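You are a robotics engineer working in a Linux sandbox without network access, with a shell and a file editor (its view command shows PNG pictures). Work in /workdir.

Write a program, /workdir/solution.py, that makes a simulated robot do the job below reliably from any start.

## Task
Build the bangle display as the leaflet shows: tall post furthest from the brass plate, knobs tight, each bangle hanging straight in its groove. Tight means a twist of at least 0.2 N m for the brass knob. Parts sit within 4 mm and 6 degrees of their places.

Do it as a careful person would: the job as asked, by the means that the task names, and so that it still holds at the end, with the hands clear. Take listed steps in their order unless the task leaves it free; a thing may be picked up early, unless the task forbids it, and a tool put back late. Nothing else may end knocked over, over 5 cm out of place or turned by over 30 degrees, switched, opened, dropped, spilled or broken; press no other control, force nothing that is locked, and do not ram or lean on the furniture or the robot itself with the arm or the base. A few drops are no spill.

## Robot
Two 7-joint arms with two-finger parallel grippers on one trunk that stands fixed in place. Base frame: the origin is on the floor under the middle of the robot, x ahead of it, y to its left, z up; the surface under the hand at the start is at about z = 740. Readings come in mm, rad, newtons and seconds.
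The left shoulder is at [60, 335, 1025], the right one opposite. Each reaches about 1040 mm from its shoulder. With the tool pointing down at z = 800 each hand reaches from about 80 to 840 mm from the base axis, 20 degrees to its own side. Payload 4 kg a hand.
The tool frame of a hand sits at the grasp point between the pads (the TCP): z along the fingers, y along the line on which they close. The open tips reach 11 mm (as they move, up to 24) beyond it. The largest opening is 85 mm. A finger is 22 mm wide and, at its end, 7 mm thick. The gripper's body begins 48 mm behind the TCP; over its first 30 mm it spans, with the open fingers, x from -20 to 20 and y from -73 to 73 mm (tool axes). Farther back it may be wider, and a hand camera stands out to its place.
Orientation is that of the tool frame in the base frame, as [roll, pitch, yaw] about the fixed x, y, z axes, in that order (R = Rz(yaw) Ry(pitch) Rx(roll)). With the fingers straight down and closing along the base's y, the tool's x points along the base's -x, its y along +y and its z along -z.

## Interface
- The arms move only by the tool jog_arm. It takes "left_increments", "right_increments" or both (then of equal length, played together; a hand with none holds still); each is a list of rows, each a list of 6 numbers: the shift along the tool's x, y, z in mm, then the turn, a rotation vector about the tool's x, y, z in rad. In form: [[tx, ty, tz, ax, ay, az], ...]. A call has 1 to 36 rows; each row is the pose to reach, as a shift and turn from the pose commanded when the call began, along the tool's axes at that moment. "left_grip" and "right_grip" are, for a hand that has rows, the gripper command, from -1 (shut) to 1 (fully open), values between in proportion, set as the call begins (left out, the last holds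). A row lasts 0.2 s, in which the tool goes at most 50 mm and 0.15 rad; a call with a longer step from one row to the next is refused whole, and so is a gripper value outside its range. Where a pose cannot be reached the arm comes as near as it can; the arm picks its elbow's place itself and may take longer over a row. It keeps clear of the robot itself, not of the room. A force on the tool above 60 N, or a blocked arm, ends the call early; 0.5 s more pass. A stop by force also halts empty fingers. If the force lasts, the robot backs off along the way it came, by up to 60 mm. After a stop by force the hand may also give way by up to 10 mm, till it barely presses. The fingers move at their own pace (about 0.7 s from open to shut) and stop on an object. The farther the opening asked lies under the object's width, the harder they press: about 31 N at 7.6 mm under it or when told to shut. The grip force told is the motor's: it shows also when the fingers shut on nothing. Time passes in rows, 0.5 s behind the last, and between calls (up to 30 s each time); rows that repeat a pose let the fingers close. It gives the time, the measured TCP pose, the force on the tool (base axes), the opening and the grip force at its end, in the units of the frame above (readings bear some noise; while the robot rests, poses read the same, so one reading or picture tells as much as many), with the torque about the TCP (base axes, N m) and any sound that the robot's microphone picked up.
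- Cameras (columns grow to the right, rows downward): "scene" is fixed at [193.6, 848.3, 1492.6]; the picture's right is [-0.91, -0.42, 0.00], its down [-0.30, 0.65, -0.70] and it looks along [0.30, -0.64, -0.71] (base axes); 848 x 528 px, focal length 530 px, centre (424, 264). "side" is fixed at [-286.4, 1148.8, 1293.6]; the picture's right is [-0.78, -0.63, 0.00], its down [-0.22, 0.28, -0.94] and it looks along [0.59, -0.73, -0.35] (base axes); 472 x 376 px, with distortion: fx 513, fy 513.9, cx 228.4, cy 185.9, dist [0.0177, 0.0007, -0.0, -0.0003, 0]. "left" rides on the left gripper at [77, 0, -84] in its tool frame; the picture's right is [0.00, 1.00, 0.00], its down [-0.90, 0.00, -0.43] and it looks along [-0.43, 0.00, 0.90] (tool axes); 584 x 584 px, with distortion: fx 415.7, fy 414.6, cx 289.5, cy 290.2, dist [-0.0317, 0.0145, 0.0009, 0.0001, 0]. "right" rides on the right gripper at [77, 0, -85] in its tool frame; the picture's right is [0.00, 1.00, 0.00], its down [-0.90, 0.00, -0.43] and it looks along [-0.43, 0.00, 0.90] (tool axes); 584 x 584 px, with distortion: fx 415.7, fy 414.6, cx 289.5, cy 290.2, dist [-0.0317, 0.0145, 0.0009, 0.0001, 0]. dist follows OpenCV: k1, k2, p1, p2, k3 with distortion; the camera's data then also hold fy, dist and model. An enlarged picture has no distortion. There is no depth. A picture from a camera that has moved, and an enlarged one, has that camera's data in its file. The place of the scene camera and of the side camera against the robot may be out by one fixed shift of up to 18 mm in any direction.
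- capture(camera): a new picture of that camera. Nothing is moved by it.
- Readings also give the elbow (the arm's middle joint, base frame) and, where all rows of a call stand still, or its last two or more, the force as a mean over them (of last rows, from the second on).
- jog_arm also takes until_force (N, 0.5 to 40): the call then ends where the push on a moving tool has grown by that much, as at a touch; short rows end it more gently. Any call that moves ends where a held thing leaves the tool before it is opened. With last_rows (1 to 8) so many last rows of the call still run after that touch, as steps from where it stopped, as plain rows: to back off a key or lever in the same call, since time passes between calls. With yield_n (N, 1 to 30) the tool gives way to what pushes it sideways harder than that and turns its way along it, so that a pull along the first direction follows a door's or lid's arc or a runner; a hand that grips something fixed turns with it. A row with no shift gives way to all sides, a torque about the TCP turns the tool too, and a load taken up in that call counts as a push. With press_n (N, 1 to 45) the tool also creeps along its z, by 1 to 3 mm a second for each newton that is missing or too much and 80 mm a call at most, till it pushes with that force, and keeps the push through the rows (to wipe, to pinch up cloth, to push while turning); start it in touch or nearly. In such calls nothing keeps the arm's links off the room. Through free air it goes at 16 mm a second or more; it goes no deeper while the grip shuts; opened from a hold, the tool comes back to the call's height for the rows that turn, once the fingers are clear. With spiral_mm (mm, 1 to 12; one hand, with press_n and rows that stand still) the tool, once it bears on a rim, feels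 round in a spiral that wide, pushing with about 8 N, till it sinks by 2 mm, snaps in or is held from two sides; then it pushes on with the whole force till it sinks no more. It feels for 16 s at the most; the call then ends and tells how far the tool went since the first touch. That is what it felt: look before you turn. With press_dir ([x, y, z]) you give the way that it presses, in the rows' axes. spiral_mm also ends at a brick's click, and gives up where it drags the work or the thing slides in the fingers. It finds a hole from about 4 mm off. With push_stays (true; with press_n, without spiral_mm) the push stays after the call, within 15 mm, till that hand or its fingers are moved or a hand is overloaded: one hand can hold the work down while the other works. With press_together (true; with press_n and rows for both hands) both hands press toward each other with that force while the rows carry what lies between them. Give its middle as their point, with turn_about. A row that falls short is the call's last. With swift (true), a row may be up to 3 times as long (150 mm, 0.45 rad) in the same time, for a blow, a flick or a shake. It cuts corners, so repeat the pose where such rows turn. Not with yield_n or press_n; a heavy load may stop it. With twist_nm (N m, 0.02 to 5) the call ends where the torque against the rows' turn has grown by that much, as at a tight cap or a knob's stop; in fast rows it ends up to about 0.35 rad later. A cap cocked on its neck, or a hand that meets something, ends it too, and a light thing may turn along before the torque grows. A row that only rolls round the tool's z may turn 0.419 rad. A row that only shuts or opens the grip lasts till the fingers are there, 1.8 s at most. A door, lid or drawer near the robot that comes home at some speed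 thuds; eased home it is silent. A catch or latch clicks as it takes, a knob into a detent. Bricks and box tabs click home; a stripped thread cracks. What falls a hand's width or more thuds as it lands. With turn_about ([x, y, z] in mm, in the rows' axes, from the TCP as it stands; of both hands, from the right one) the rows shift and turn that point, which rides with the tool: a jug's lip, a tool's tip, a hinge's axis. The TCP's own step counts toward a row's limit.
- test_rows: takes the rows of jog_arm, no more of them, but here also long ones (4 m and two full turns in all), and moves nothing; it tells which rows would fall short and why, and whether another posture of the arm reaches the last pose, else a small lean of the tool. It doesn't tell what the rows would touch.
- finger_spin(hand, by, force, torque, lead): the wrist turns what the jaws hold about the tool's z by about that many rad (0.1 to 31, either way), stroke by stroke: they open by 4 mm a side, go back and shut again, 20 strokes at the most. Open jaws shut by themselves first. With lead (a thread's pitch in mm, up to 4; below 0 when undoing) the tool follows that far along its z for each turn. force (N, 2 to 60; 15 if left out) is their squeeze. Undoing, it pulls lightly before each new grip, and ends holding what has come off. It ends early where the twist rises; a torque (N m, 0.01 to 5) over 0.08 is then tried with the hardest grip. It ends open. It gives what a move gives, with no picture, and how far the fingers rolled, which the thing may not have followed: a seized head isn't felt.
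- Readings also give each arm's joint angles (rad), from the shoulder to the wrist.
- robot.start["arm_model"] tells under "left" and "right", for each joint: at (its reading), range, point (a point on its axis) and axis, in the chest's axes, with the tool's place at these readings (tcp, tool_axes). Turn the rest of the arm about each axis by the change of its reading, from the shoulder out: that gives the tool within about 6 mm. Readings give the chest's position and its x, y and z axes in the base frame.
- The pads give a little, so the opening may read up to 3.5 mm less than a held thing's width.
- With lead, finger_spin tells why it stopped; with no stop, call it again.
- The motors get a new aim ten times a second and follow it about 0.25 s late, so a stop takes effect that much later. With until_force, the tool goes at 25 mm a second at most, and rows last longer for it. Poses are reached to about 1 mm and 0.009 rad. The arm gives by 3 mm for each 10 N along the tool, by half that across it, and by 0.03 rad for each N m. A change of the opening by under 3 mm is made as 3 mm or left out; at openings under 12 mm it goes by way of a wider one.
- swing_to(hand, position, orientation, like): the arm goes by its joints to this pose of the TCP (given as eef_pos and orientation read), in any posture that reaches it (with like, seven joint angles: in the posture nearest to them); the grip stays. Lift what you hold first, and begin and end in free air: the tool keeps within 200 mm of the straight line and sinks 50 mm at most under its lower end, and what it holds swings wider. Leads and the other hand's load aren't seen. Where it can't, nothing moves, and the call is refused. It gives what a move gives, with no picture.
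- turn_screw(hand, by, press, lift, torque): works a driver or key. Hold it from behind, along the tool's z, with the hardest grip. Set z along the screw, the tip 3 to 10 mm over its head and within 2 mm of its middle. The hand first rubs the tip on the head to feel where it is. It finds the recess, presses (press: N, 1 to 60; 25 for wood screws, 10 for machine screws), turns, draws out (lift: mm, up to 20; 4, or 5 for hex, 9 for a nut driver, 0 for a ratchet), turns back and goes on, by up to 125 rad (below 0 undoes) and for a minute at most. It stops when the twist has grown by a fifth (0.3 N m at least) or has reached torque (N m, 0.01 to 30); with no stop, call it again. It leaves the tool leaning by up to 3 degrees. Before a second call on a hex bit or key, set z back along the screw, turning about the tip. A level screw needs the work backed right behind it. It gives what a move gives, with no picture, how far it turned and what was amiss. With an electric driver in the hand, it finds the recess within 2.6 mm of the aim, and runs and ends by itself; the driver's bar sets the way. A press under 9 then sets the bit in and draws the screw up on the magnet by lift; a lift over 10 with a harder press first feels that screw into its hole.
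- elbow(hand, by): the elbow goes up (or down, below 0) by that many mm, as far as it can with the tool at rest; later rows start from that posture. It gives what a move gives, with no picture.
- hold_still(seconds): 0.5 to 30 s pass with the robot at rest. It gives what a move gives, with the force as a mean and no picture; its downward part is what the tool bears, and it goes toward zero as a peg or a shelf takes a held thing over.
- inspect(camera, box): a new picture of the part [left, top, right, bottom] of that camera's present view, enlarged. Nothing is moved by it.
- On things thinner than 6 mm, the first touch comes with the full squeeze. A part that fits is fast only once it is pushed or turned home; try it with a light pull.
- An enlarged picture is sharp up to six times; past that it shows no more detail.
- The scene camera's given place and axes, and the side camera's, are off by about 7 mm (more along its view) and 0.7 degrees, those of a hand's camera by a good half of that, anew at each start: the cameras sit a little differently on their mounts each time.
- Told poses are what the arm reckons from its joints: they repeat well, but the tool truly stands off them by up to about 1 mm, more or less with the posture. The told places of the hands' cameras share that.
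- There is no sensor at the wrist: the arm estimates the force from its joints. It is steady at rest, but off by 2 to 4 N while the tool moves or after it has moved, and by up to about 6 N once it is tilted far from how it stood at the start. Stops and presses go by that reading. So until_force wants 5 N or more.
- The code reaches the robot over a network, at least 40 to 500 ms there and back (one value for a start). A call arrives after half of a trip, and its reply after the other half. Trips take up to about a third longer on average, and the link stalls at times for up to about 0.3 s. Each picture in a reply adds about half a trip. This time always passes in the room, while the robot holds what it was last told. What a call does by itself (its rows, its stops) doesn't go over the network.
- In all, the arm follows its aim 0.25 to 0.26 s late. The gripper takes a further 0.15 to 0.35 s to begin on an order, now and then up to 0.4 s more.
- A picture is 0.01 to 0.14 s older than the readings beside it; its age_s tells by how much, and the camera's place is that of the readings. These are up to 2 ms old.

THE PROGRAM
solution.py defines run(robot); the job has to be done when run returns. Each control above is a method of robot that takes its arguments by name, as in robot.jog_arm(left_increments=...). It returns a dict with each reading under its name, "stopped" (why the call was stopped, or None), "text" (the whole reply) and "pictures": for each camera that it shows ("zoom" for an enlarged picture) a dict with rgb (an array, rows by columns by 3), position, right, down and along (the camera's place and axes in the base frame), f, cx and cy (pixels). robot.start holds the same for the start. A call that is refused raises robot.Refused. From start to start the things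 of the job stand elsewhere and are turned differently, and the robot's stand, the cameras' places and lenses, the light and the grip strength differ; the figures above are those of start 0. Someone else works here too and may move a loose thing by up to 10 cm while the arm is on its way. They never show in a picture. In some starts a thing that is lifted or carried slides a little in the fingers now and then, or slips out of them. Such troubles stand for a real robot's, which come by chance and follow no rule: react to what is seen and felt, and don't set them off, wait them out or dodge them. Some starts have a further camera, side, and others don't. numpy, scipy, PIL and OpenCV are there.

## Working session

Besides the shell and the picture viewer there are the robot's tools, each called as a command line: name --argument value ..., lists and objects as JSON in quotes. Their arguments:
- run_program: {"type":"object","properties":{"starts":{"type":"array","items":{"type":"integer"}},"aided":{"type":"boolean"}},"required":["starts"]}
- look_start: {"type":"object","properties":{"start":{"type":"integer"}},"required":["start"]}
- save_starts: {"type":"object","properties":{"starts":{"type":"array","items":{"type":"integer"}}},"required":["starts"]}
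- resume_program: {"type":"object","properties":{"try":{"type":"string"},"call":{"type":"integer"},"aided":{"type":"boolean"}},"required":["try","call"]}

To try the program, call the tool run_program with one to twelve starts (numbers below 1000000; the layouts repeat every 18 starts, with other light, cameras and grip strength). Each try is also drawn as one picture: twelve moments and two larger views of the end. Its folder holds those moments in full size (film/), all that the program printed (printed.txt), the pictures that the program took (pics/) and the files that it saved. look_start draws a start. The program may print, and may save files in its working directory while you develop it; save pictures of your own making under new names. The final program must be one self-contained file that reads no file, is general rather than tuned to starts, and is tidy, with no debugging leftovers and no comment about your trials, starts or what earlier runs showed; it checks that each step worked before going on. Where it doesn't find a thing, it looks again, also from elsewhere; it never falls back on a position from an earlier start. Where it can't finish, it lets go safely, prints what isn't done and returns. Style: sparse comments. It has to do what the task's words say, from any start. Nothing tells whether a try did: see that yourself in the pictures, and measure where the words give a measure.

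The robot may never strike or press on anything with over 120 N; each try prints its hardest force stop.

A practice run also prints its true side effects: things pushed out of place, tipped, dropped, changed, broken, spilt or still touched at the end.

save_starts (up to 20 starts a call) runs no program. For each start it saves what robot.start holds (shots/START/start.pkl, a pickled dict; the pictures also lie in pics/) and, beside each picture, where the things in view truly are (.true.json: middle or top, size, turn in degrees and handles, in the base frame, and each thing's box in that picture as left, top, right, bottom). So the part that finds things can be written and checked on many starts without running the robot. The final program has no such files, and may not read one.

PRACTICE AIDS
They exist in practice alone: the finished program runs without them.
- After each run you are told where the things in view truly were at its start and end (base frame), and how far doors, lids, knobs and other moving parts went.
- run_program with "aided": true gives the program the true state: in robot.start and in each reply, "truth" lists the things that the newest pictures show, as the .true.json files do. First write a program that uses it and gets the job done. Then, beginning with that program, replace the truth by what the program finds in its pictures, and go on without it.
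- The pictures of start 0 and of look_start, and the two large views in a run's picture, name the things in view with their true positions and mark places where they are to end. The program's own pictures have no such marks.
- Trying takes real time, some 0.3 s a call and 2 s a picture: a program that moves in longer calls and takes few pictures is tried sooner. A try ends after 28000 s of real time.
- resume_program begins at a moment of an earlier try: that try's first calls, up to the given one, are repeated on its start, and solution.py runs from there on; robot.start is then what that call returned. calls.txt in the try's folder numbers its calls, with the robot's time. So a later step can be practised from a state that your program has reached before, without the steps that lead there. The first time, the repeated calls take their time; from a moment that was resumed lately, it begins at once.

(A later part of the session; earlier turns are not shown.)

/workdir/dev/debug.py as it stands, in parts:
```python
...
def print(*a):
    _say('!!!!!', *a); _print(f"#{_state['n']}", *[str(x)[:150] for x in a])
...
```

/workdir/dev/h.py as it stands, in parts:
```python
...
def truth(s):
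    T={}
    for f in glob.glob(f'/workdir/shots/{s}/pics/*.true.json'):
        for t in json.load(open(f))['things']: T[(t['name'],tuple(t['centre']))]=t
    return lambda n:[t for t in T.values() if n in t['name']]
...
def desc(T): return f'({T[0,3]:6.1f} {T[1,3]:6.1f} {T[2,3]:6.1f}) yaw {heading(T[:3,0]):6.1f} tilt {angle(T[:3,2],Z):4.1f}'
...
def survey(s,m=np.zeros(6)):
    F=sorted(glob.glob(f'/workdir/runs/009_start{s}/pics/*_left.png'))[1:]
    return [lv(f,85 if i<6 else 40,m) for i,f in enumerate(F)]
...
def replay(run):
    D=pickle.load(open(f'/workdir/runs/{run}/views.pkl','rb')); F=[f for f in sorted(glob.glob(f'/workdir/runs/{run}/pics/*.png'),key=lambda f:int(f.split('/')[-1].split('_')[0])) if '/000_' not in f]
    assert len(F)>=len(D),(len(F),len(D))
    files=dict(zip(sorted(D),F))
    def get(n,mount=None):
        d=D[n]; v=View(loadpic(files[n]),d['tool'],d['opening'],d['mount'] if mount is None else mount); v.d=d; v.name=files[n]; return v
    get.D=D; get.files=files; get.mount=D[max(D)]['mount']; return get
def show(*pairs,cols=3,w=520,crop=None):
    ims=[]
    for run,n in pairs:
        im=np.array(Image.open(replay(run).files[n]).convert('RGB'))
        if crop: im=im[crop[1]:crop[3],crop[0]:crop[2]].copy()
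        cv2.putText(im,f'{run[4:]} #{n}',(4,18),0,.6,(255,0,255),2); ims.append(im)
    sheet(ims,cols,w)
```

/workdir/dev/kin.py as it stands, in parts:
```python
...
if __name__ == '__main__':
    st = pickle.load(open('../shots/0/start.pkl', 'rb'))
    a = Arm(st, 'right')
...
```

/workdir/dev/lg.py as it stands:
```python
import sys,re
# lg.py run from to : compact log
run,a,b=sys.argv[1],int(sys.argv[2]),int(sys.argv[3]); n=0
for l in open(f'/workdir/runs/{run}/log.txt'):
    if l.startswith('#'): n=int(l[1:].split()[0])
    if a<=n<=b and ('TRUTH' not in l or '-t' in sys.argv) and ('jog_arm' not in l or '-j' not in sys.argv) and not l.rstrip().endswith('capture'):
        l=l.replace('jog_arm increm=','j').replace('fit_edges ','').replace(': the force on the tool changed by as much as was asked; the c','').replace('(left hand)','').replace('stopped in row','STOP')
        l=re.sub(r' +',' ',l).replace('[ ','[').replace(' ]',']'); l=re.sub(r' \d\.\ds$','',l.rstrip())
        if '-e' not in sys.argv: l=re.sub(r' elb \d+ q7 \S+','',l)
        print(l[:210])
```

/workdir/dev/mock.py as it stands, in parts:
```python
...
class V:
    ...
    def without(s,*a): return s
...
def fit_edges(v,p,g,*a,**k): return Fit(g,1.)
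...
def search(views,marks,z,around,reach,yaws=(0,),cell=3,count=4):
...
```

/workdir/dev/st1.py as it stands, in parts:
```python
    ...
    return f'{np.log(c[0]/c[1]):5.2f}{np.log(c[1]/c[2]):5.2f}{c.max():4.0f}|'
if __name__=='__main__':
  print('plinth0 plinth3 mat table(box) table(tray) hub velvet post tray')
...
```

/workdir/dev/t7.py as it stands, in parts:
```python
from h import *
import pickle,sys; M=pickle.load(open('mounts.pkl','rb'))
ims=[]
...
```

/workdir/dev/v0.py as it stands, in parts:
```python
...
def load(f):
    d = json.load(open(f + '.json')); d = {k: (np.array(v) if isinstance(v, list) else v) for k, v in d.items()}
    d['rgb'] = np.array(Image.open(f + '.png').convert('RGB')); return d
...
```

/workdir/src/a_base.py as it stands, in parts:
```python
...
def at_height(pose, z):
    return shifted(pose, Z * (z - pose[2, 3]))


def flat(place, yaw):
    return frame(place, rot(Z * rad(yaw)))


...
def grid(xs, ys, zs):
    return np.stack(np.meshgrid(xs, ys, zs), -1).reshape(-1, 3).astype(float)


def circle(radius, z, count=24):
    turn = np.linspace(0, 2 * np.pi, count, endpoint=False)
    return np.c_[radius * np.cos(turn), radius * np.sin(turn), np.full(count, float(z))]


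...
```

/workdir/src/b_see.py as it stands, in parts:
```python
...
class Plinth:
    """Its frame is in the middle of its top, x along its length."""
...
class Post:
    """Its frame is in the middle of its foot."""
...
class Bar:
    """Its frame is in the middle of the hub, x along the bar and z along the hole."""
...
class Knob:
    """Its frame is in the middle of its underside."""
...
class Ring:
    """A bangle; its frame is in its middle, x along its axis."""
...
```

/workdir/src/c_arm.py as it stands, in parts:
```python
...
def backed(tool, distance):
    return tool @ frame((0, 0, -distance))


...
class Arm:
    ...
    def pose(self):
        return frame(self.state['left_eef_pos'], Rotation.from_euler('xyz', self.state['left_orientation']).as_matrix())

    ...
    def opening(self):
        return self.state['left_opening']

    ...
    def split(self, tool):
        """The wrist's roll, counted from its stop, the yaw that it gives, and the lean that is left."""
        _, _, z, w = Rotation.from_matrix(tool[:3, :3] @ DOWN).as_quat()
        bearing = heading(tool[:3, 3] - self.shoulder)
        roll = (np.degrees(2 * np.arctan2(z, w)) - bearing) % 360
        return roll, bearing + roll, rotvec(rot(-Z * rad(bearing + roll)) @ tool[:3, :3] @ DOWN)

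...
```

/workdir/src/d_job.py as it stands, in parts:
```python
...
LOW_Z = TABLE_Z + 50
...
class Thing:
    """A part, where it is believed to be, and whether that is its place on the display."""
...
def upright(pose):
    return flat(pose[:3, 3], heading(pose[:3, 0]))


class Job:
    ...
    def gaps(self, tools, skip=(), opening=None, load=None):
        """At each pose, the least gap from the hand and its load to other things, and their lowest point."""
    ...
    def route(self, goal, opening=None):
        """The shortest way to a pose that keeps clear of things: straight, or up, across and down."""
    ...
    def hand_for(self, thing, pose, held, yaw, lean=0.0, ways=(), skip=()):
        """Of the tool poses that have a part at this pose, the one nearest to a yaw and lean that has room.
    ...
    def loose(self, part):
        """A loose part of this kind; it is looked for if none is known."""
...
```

View /tmp/m1.png

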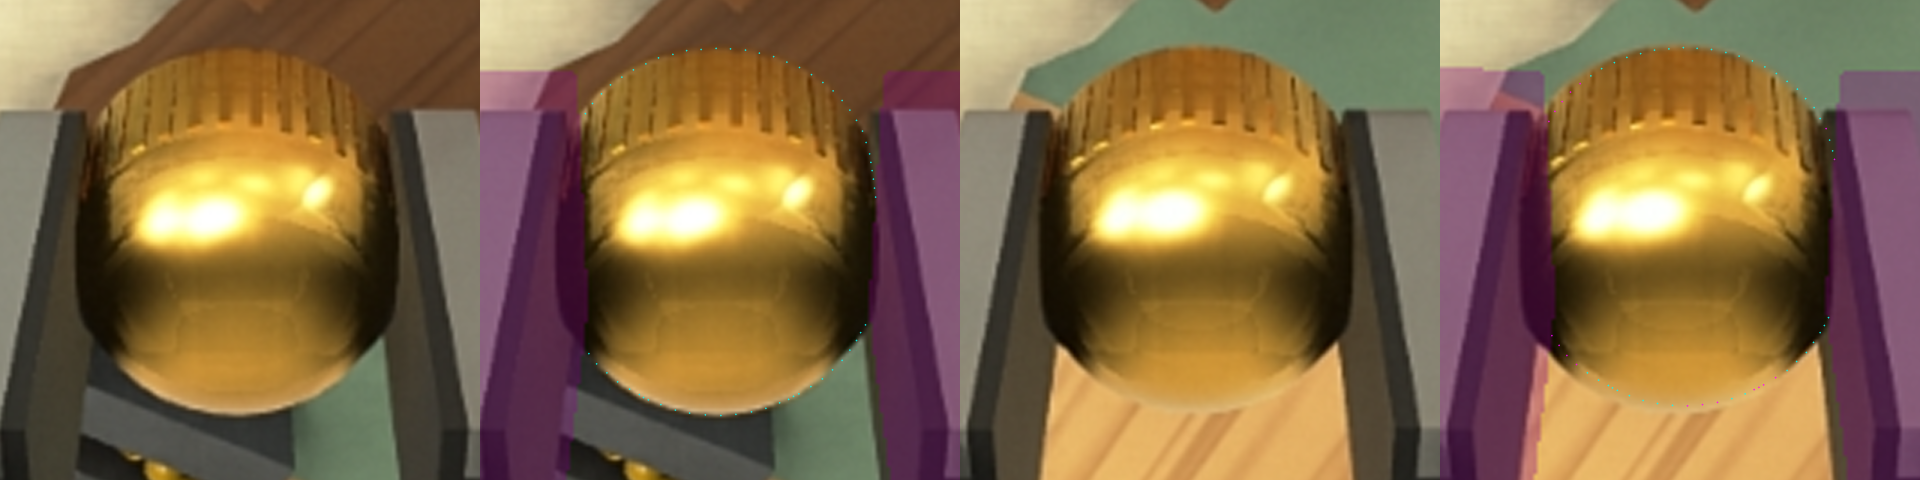

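View /workdir/runs/010_start6/film.png

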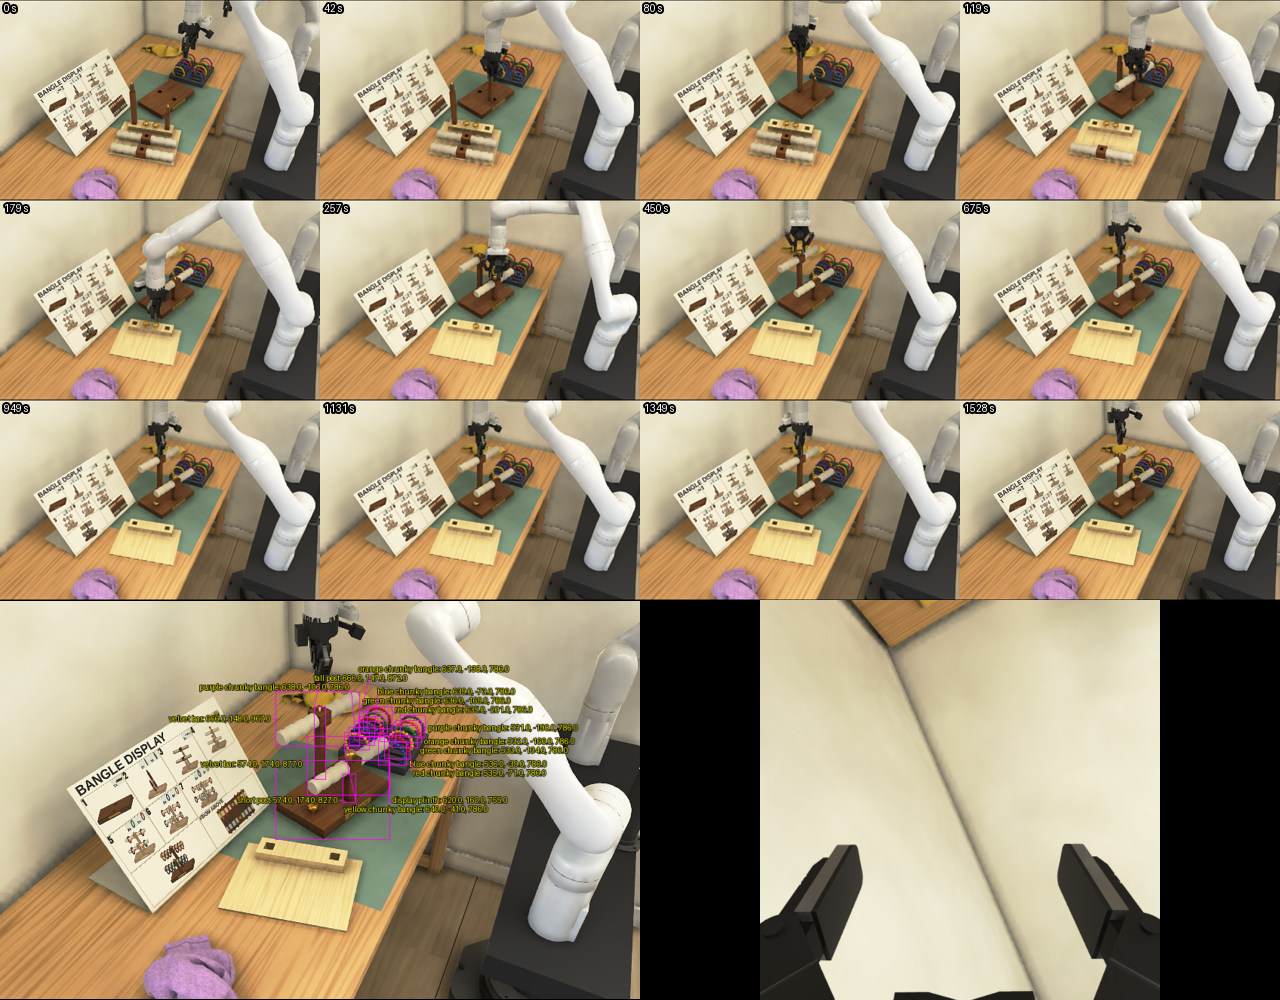

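```bash
cd /workdir
cd dev && cat > t11.py <<'E'
from h import *
M=pickle.load(open('mounts.pkl','rb'))
cases=[]
for s in S:
    V=survey(s,M[s]); g=truth(s)('plinth')[0]; cases.append((s,[V[2],V[5]],flat((*g['centre'][:2],770.7),g['yaw'])))
for s in (0,6,11):
    g=replay(f'010_start{s}'); n=sorted(g.D); cases.append((s,[g(k,g.mount) for k in n[3:5]],g.D[n[4]]['plinth']))
lv_=np.linspace(26,105,7)
stem=[('wood',grid([0],[0],lv_),1.0),('wood',np.vstack([circle(24,z,6) for z in lv_[::2]]),-0.6),('wood',grid([0],[0],(-25,-10,0)),-0.4)]
for s,V,pl in cases:
    V=[v.without(pl,Plinth.hulls) for v in V]; T=[np.array(truth(s)(n)[0]['centre'][:2]) for n in ('tall','short')]
    out=[]
    for vs in (V,V[1:]):
        c=search(vs,stem,750,pl[:3,3]+(-40,240,0),260)
        out.append(' '.join(f'{x.quality:.2f}/{min(np.linalg.norm(x.pose[:2,3]-t) for t in T):3.0f}' for x in c))
    print(f'{s:2d}',' | '.join(out))
E
python3 t11.py
```

```text
 1 0.82/ 11 0.82/ 14 0.77/169 0.74/  9 | 0.92/ 11 0.84/ 14 0.79/271 0.77/169
 3 0.89/  1 0.73/ 84 0.68/186 0.64/ 83 | 0.96/  1 0.84/ 82 0.81/150 0.78/ 84
 4 0.87/ 11 0.80/162 0.74/ 11 0.67/149 | 0.93/ 11 0.80/162 0.80/ 89 0.78/147
 5 0.85/ 10 0.82/176 0.79/158 0.76/ 12 | 0.90/ 13 0.81/176 0.81/166 0.78/158
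 6 0.84/  2 0.84/  9 0.67/ 73 0.62/113 | 0.90/ 12 0.86/  2 0.79/ 70 0.77/132
 7 0.84/ 11 0.77/ 10 0.74/167 0.73/180 | 0.87/ 13 0.79/164 0.76/167 0.74/ 12
 8 0.84/  2 0.69/271 0.60/ 10 0.53/154 | 0.89/  2 0.78/138 0.77/141 0.72/271
11 0.92/  8 0.80/139 0.77/  8 0.61/ 13 | 0.95/ 10 0.84/ 64 0.82/ 44 0.80/139
13 0.81/148 0.76/ 11 0.74/ 10 0.74/146 | 0.83/ 14 0.81/148 0.78/ 80 0.77/139
14 0.83/  8 0.76/178 0.73/170 0.73/  7 | 0.87/  9 0.82/138 0.79/140 0.77/ 82
 0 0.80/ 14 0.79/ 13 0.67/155 0.66/173 | 0.85/ 15 0.84/ 13 0.70/ 74 0.69/ 75
 6 0.86/ 12 0.84/  9 0.76/ 72 0.72/143 | 0.88/ 10 0.85/ 11 0.78/ 86 0.72/143
11 0.91/ 10 0.84/ 13 0.73/143 0.63/128 | 0.92/  9 0.88/ 13 0.81/128 0.81/ 68
```

```bash
cd /workdir/dev && cat > t11.py <<'E'
from h import *
M=pickle.load(open('mounts.pkl','rb'))
cases=[]
for s in S:
    V=survey(s,M[s]); g=truth(s)('plinth')[0]; cases.append((s,[V[0],V[1],V[3],V[2],V[5]],flat((*g['centre'][:2],770.7),g['yaw'])))
for s in (0,6,11):
    g=replay(f'010_start{s}'); n=sorted(g.D); cases.append((s,[g(k,g.mount) for k in n[:5]],g.D[n[4]]['plinth']))
if __name__=='__main__':
  for s,V,pl in cases:
    V=[v.without(pl,Plinth.hulls) for v in V]; T=[np.array(truth(s)(n)[0]['centre'][:2]) for n in ('tall','short')]
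    out=[]
    for L,t in zip((200,110),T):
        P=Post(L); c=search(V,P.marks,750,pl[:3,3]+(-40,240,0),260,count=3)
        o=[]
        for x in c:
            f=max((fit_edges(V,P,flat(x.pose[:3,3],y),(3,3,.5,.1,.1,8)) for y in (0,30,60)),key=lambda f:f.quality)
            o.append(f'{x.quality:.2f}/{np.linalg.norm(x.pose[:2,3]-t):3.0f} q{f.quality:.2f}/{np.linalg.norm(f.pose[:2,3]-t):3.0f}')
        out.append('  '.join(o))
        V=[v.without(c[0].pose,P.hulls,8) for v in V]
    print(f'{s:2d}',' | '.join(out))
  show(*[('010_start6',n) for n in sorted(replay('010_start6').D)[:5]],cols=5,w=380)
E
time python3 t11.py
```

```text
 1 1.08/  4 q0.80/  1  0.76/142 q0.49/150  0.55/ 22 q0.38/ 27 | 1.04/  3 q0.74/  1  0.88/161 q0.32/158  0.82/320 q0.37/326
 3 1.05/  1 q0.85/  1  0.83/144 q0.43/147  0.68/ 89 q0.34/ 92 | 1.12/  5 q0.80/  1  0.81/ 99 q0.31/ 97  0.78/157 q0.28/151
 4 1.13/  1 q0.75/  0  0.77/143 q0.43/149  0.62/ 97 q0.32/ 98 | 1.16/  4 q0.91/  1  0.75/153 q0.37/151  0.72/355 q0.39/357
 5 1.19/  3 q0.76/  1  0.67/107 q0.40/109  0.65/ 52 q0.30/ 56 | 1.17/  6 q0.87/  2  0.77/159 q0.28/154  0.67/102 q0.36/ 95
 6 1.13/  7 q0.85/  2  0.83/167 q0.40/172  0.57/ 20 q0.84/  2 | 1.15/  2 q0.91/  3  0.77/130 q0.31/124  0.75/259 q0.31/253
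 7 1.23/  1 q0.64/  1  0.72/140 q0.46/149  0.57/ 20 q0.35/ 11 | 1.14/  4 q0.87/  2  0.71/189 q0.46/191  0.69/309 q0.34/315
 8 1.11/  1 q0.81/  2  0.73/145 q0.47/151  0.67/103 q0.32/102 | 1.01/  4 q0.75/  1  0.72/152 q0.40/146  0.56/325 q0.26/323
11 1.21/  1 q0.87/  2  0.79/142 q0.31/143  0.62/142 q0.58/150 | 1.16/  3 q0.86/  1  0.67/ 19 q0.39/ 10  0.60/138 q0.42/137
13 1.14/  2 q0.91/  1  0.70/139 q0.50/149  0.55/ 23 q0.47/ 13 | 0.94/  4 q0.94/  2  0.67/298 q0.37/300  0.66/ 82 q0.41/ 86
14 1.23/  4 q0.62/  1  0.74/120 q0.29/120  0.71/ 89 q0.30/ 84 | 1.21/  4 q0.83/  1  0.69/ 22 q0.44/ 10  0.69/143 q0.42/135
 0 0.85/  8 q0.85/  2  0.82/140 q0.34/146  0.68/ 14 q0.81/  1 | 0.93/  7 q0.75/  2  0.64/ 14 q0.73/  2  0.62/104 q0.29/104
 6 1.19/  3 q0.82/  2  0.82/ 20 q0.57/  2  0.78/153 q0.28/147 | 1.10/  3 q0.77/  3  0.64/ 23 q0.34/ 21  0.63/ 93 q0.31/ 94
11 0.92/ 10 q0.94/  1  0.82/ 13 q0.87/  1  0.72/136 q0.23/138 | 1.11/  3 q0.79/  0  0.64/ 20 q0.31/ 24  0.47/127 q0.32/127
real	0m32.458s
user	0m29.746s
sys	0m1.367s
```

View /tmp/m1.png

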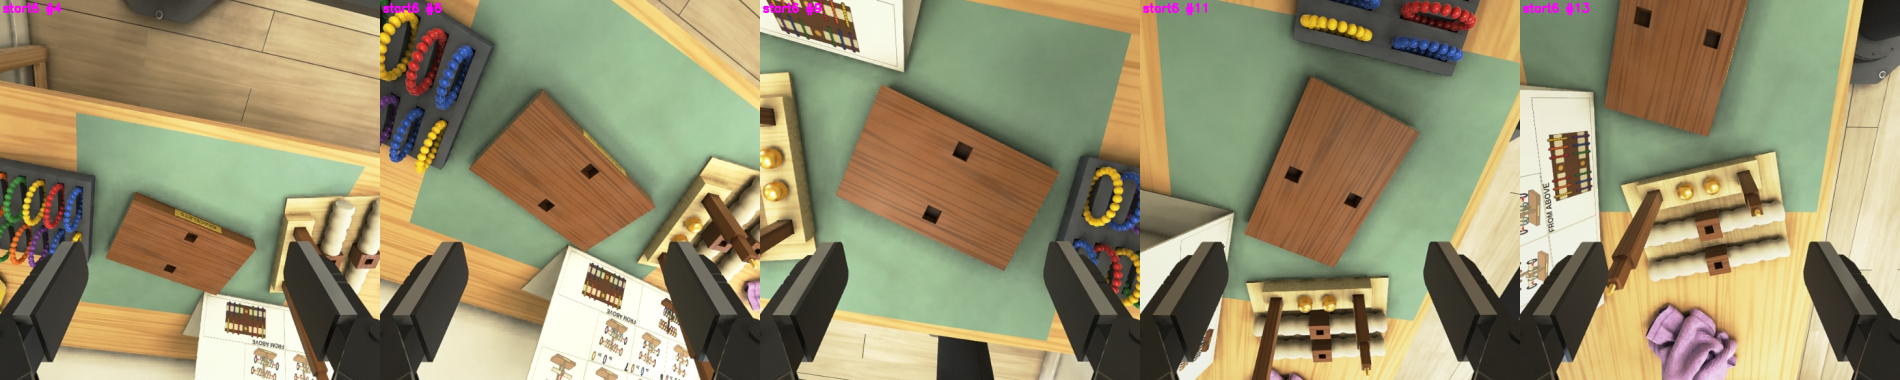

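```bash
cd /workdir/dev && python3 ../dev/lg.py 010_start0 96 105 | cut -c1-150| head -14; cat > t12.py <<'E'
from h import *
for f in ('c_arm','d_job'): exec(open(f'../src/{f}.py').read())
class R: start=pickle.load(open('../shots/0/start.pkl','rb'))
def job(run,n):
    g=replay(run); d=g.D[n]; J=Job(R); J.plinth=d['plinth']; J.floor=LOW_Z; J.arm.aim=d['tool']; J.arm.state['left_opening']=d['opening']
    for kind,L,pose,placed,load in d['things']:
        t=Thing({'post':Post(L),'bar':Bar(),'knob':Knob()}.get(kind) or Ring(kind.split()[0]),pose); t.placed=placed; J.things.append(t)
    return J
if __name__=='__main__':
    J=job('010_start0',max(replay('010_start0').D))
    for t in J.things: print(t.part.kind,t.placed,desc(t.pose))
    k=J.loose(Knob()); tool=backed(J.hand_for(k,upright(k.pose),Knob.held,180),60); print(desc(tool),J.gaps([J.arm.aim,tool]),J.arm.split(J.arm.aim)[:2],J.arm.split(tool)[:2])
    print(J.route(tool,38))
E
python3 t12.py 2>&1 | tail -12
```

```text
#96 155.6 j2 -> [494.5 199.6 1018.6] yaw 113 lean 1 off [-0.3 -1.1 0.1] F [1.5 -0.9 -1.5] o 40.0
#97 156.7 j2 -> [495.1 201. 1017.9] yaw 113 lean 1 off [0.2 -0.5 -0.6] F [1.5 -0.8 -1.9] o 40.0
#98 157.9 j2 -> [494.3 200.5 1018.8] yaw 113 lean 1 off [-0.2 -0.5 -0.4] F [0.9 -0.5 -2.] o 40.0
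#99 160.7 j9 until_=6 -> [494.4 200.3 980.2] yaw 113 lean 1 off [0. 0. 0.] F [1.4 -0.8 0.3] o 40.0 STOP 9
#100 162.3 j4 press_=8 -> [495. 199.9 980.1] yaw 113 lean 0 off [0.6 -0.4 -0.1] F [1.1 -1.1 6.8] o 40.0
#101 163.9 j1 grip=0.27 -> [494.9 199.9 980.2] yaw 113 lean 0 off [-0.1 0. 0.1] F [1.8 -0.8 -0.3] o 54.4
#102 166.1 j7 -> [494.2 199.2 1085.8] yaw 113 lean 1 off [-0.3 0.1 -4.3] F [0.9 -0.8 0.3] o 54.4
#103 167.3 j2 -> [494.9 199. 1089.9] yaw 113 lean 0 off [0.4 -0.1 -0.2] F [1.2 -0.8 -0.1] o 54.4
 Bar q 0.73 (494.4 199.7 966.8) yaw -67.4 tilt 0.5 d [-0. -0. -0.7] [0.1 -0.4 -0.2]
===== the short knob
!!!!! the short knob: there is no clear way for the hand
!!!!! the short knob: there is no clear way for the hand
!!!!! the short knob: there is no clear way for the hand
!!!!! the short knob: there is no clear way for the hand
post True ( 494.4  199.5  749.5) yaw  -67.2 tilt  0.1
post True ( 405.6  163.7  749.6) yaw  -67.3 tilt  0.4
bar True ( 405.5  163.7  877.5) yaw  -67.3 tilt  0.2
knob False ( 451.3  400.6  770.0) yaw   -0.0 tilt  0.0
knob False ( 407.7  400.3  770.0) yaw   -0.0 tilt  0.0
bar True ( 494.4  199.7  967.5) yaw  -67.2 tilt  0.1
Traceback (most recent call last):
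  File "/workdir/dev/t12.py", line 12, in <module>
    k=J.loose(Knob()); tool=backed(J.hand_for(k,upright(k.pose),Knob.held,180),60); print(desc(tool),J.gaps([J.arm.aim,tool]),J.arm.split(J.arm.aim)[:2],J.arm.split(tool)[:2])
  File "<string>", line 211, in loose
AttributeError: 'Job' object has no attribute 'supply'
```

```bash
cd /workdir/dev && sed -i 's/J.floor=LOW_Z;/J.floor=LOW_Z; J.supply=np.array((430,400,740));/' t12.py && python3 t12.py 2>&1 | tail -6 | cut -c1-200; python3 - <<'E'
from t12 import *
J=job('010_start0',max(replay('010_start0').D)); k=J.loose(Knob()); tool=backed(J.hand_for(k,upright(k.pose),Knob.held,180),60)
print(J.gaps([at_height(tool,z) for z in range(796,1100,20)],opening=54).round(0))
E
```

```text
       [  -0.  ,   -1.  ,    0.  ,  400.62],
       [   0.  ,    0.  ,   -1.  , 1109.9 ],
       [   0.  ,    0.  ,    0.  ,    1.  ]]), array([[  1.  ,  -0.  ,   0.  , 451.34],
       [ -0.  ,  -1.  ,   0.  , 400.62],
       [  0.  ,   0.  ,  -1.  , 856.04],
       [  0.  ,   0.  ,   0.  ,   1.  ]])]
[[  13.   19.   31.   20.    8.    4.    7.   11.   18.   28.   38.   47.   59.   73.   89.  106.]
 [ 776.  796.  816.  836.  856.  876.  896.  916.  936.  956.  976.  996. 1016. 1036. 1056. 1076.]]
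```

```bash
cd /workdir && grep "#156" runs/010_start6/log.txt | cut -c180-400; cut -c1-260 runs/008_start0/printed.txt | tail -42
```

```text
 rose to the torque asked for {'fingers rolled': 5.131, 'strokes': 4} 
swing left [ 493.9  199.5 1100. ] err [0.1 0.6 0.3] [ 0.001 -0.002  0.003] None [ 0.5   0.34  0.32  1.28 -0.1   1.54 -0.02] 0.0 [0.473, 0.339, 0.279, 1.279, -0.091, 1.538, -0.03] dt 5.5
go left [ 493.9  199.5 1012. ] err [-0.6 -0.9 -0.7] [ 0.     0.003 -0.006] None [0.499, 0.374, 0.298, 1.52, -0.113, 1.262, -0.016] [1.4, -0.9, -0.2] 37.8
rel [0, 0, 0] {} dt 1.5 -> [493.4, 198.8, 1011.6] [3.142, -0.005, -0.169] F [1.7, -1.0, 0.1] T [0.14, 0.33, -0.09] o 25.6 31.6 None {}
rel [0, 0, 0] {} dt 1.4 -> [493.4, 198.8, 1011.6] [3.142, -0.003, -0.152] F [1.1, -0.5, 0.1] T [0.22, 0.28, -0.06] o 25.6 31.0 None {}
rel [0, 0, 0] {} dt 1.4 -> [493.4, 198.8, 1011.6] [3.141, -0.005, -0.135] F [1.2, 0.2, 0.0] T [0.01, 0.18, -0.01] o 25.6 30.6 None {}
rel [0, 0, 0] {} dt 1.4 -> [493.5, 198.9, 1011.6] [-3.142, -0.005, -0.115] F [1.4, 0.6, -0.3] T [0.04, 0.21, -0.16] o 25.6 30.6 None {}
rel [0, 0, 0] {} dt 1.3 -> [493.5, 199.0, 1011.6] [-3.141, -0.005, -0.1] F [1.2, 1.2, -1.1] T [-0.06, 0.18, -0.36] o 25.6 30.6 None {}
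rel [0, 0, 0] {} dt 1.4 -> [493.8, 198.7, 1011.6] [3.142, -0.005, -0.082] F [1.5, 0.9, -0.4] T [0.11, 0.39, -0.42] o 25.6 30.9 None {}
rel [0, 0, 0] {} dt 1.4 -> [493.8, 198.8, 1011.6] [-3.14, -0.006, -0.063] F [2.4, 0.4, -0.5] T [0.01, 0.28, -0.44] o 25.6 30.4 None {}
rel [0, 0, 0] {} dt 1.4 -> [494.1, 199.0, 1011.7] [-3.14, -0.007, -0.038] F [2.5, 0.5, -0.4] T [-0.05, 0.25, -0.31] o 25.6 30.7 None {}
rel [0, 0, 0] {} dt 1.4 -> [494.2, 199.2, 1011.7] [-3.141, 0.002, -0.021] F [1.3, 1.0, -1.0] T [0.07, 0.22, -0.29] o 25.6 30.5 None {}
rel [0, 0, 0] {'twist_nm': 0.3} dt 2.4 -> [494.2, 198.3, 1012.2] [3.133, 0.007, 1.988] F [1.6, -1.8, 1.4] T [0.27, -0.16, -0.1] o 24.3 31.3 None {}
rel [0, 0, 0] {'twist_nm': 0.2} dt 2.2 -> [493.4, 198.8, 1012.0] [-3.138, 0.009, 0.482] F [1.4, -0.7, -0.7] T [0.07, 0.19, -0.55] o 24.3 30.2 stopped in row 6 (left hand): the torque grew by the amount asked; the commanded pose is now the measured one {'stoppe
rel [0, 0, 0] {} dt 1.4 -> [493.6, 198.8, 1012.0] [-3.138, 0.009, 0.459] F [1.5, -0.8, -1.7] T [0.03, 0.17, -0.11] o 24.3 30.6 None {}
rel [0, 0, 0] {} dt 1.4 -> [493.5, 198.7, 1012.0] [-3.136, 0.009, 0.417] F [1.5, -1.3, -0.9] T [0.16, 0.35, -0.18] o 24.3 30.7 None {}
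rel [0, 0, 0] {} dt 1.3 -> [493.5, 198.9, 1012.0] [-3.136, 0.008, 0.386] F [1.9, -0.9, -1.1] T [0.14, 0.41, 0.07] o 24.3 30.8 None {}
rel [0, 0, 0] {} dt 1.4 -> [493.5, 199.0, 1012.0] [-3.136, 0.009, 0.347] F [1.2, -0.8, -1.9] T [0.22, 0.35, 0.26] o 24.3 30.8 None {}
rel [0, 0, 0] {} dt 1.4 -> [493.5, 199.3, 1012.0] [-3.136, 0.009, 0.31] F [0.8, -0.7, -1.8] T [0.11, 0.22, 0.28] o 25.0 30.5 None {}
rel [0, 0, 0] {} dt 1.4 -> [493.6, 198.9, 1012.0] [-3.136, 0.008, 0.27] F [0.9, -0.4, -1.0] T [0.21, 0.37, 0.21] o 25.0 30.8 None {}
rel [0, 0, 0] {} dt 1.4 -> [493.5, 199.0, 1011.9] [-3.135, 0.009, 0.229] F [2.2, -1.2, -1.4] T [0.25, 0.41, 0.29] o 25.0 30.8 None {}
rel [0, 0, 0] {} dt 1.4 -> [493.5, 199.2, 1011.9] [-3.134, 0.009, 0.185] F [2.6, -1.8, -0.7] T [0.24, 0.44, 0.32] o 25.3 30.7 None {}
rel [0, 0, 0] {} dt 2.2 -> [494.3, 198.7, 1011.9] [3.141, 0.017, 2.178] F [3.1, -0.2, 0.6] T [0.02, 0.08, -0.03] o 24.3 30.7 None {}
rel [0, 0, 0] {'twist_nm': 0.3} dt 5.4 -> [494.2, 198.7, 1011.8] [-3.135, 0.026, 0.417] F [0.9, -0.2, 0.0] T [-0.03, 0.25, 0.0] o 24.3 30.6 stopped in row 22 (left hand): the torque grew by the amount asked; the commanded pose is now the measured one {'stopped
rel [0, 0, 0] {} dt 1.6 -> [494.3, 199.0, 1011.7] [-3.133, 0.028, 0.284] F [1.2, -0.3, -1.6] T [0.16, 0.33, 0.42] o 25.0 30.4 None {}
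rel [0, 0, 0] {} dt 1.6 -> [494.1, 199.2, 1011.9] [-3.133, 0.028, 0.134] F [1.3, -1.0, 0.9] T [0.19, 0.3, 0.07] o 25.6 30.4 None {}
rel [0, 0, 0] {} dt 1.5 -> [494.2, 199.0, 1011.8] [-3.131, 0.028, -0.023] F [0.6, -0.8, -0.8] T [0.27, 0.11, 0.07] o 25.9 31.1 None {}
rel [0, 0, 0] {} dt 1.4 -> [494.3, 198.9, 1011.9] [-3.131, 0.028, -0.032] F [0.9, -1.2, -1.2] T [0.25, 0.15, -0.16] o 35.2 0.1 None {}
rel [0, 0, 0] {} dt 2.9 -> [494.4, 199.2, 1012.1] [-3.133, 0.03, 2.372] F [1.6, -0.8, -1.4] T [0.11, 0.31, -0.1] o 35.2 0.1 None {}
[1.094, 0.85, 1.679, 1.557, -0.88, 1.662, -1.836]
rel [0, 0, 0] {} dt 4.4 -> [493.8, 199.0, 1011.7] [-3.128, 0.026, -2.435] F [1.6, -1.2, -0.8] T [0.23, 0.22, -0.03] o 35.2 0.0 None {}
[-0.445, 0.817, -1.504, 1.506, 0.843, 1.557, 1.4]
rel [0, 0, 0] {'twist_nm': 0.2} dt 4.7 -> [493.6, 199.2, 1011.9] [-3.124, 0.028, 0.628] F [0.9, -0.8, -1.3] T [0.14, 0.16, -0.18] o 35.2 0.0 stopped in row 8 (left hand): the torque grew by the amount asked; the commanded pose is now the measured one {'stopped
[0.836, 0.478, 0.866, 1.497, -0.368, 1.368, -0.569]
go left [ 493.9  199.5 1100. ] err [-0.1 -0.1  0.6] [-0.002  0.003 -0.   ] None [0.812, 0.428, 0.867, 1.264, -0.325, 1.62, -0.625] [0.9, -0.7, -0.6] 35.2
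```

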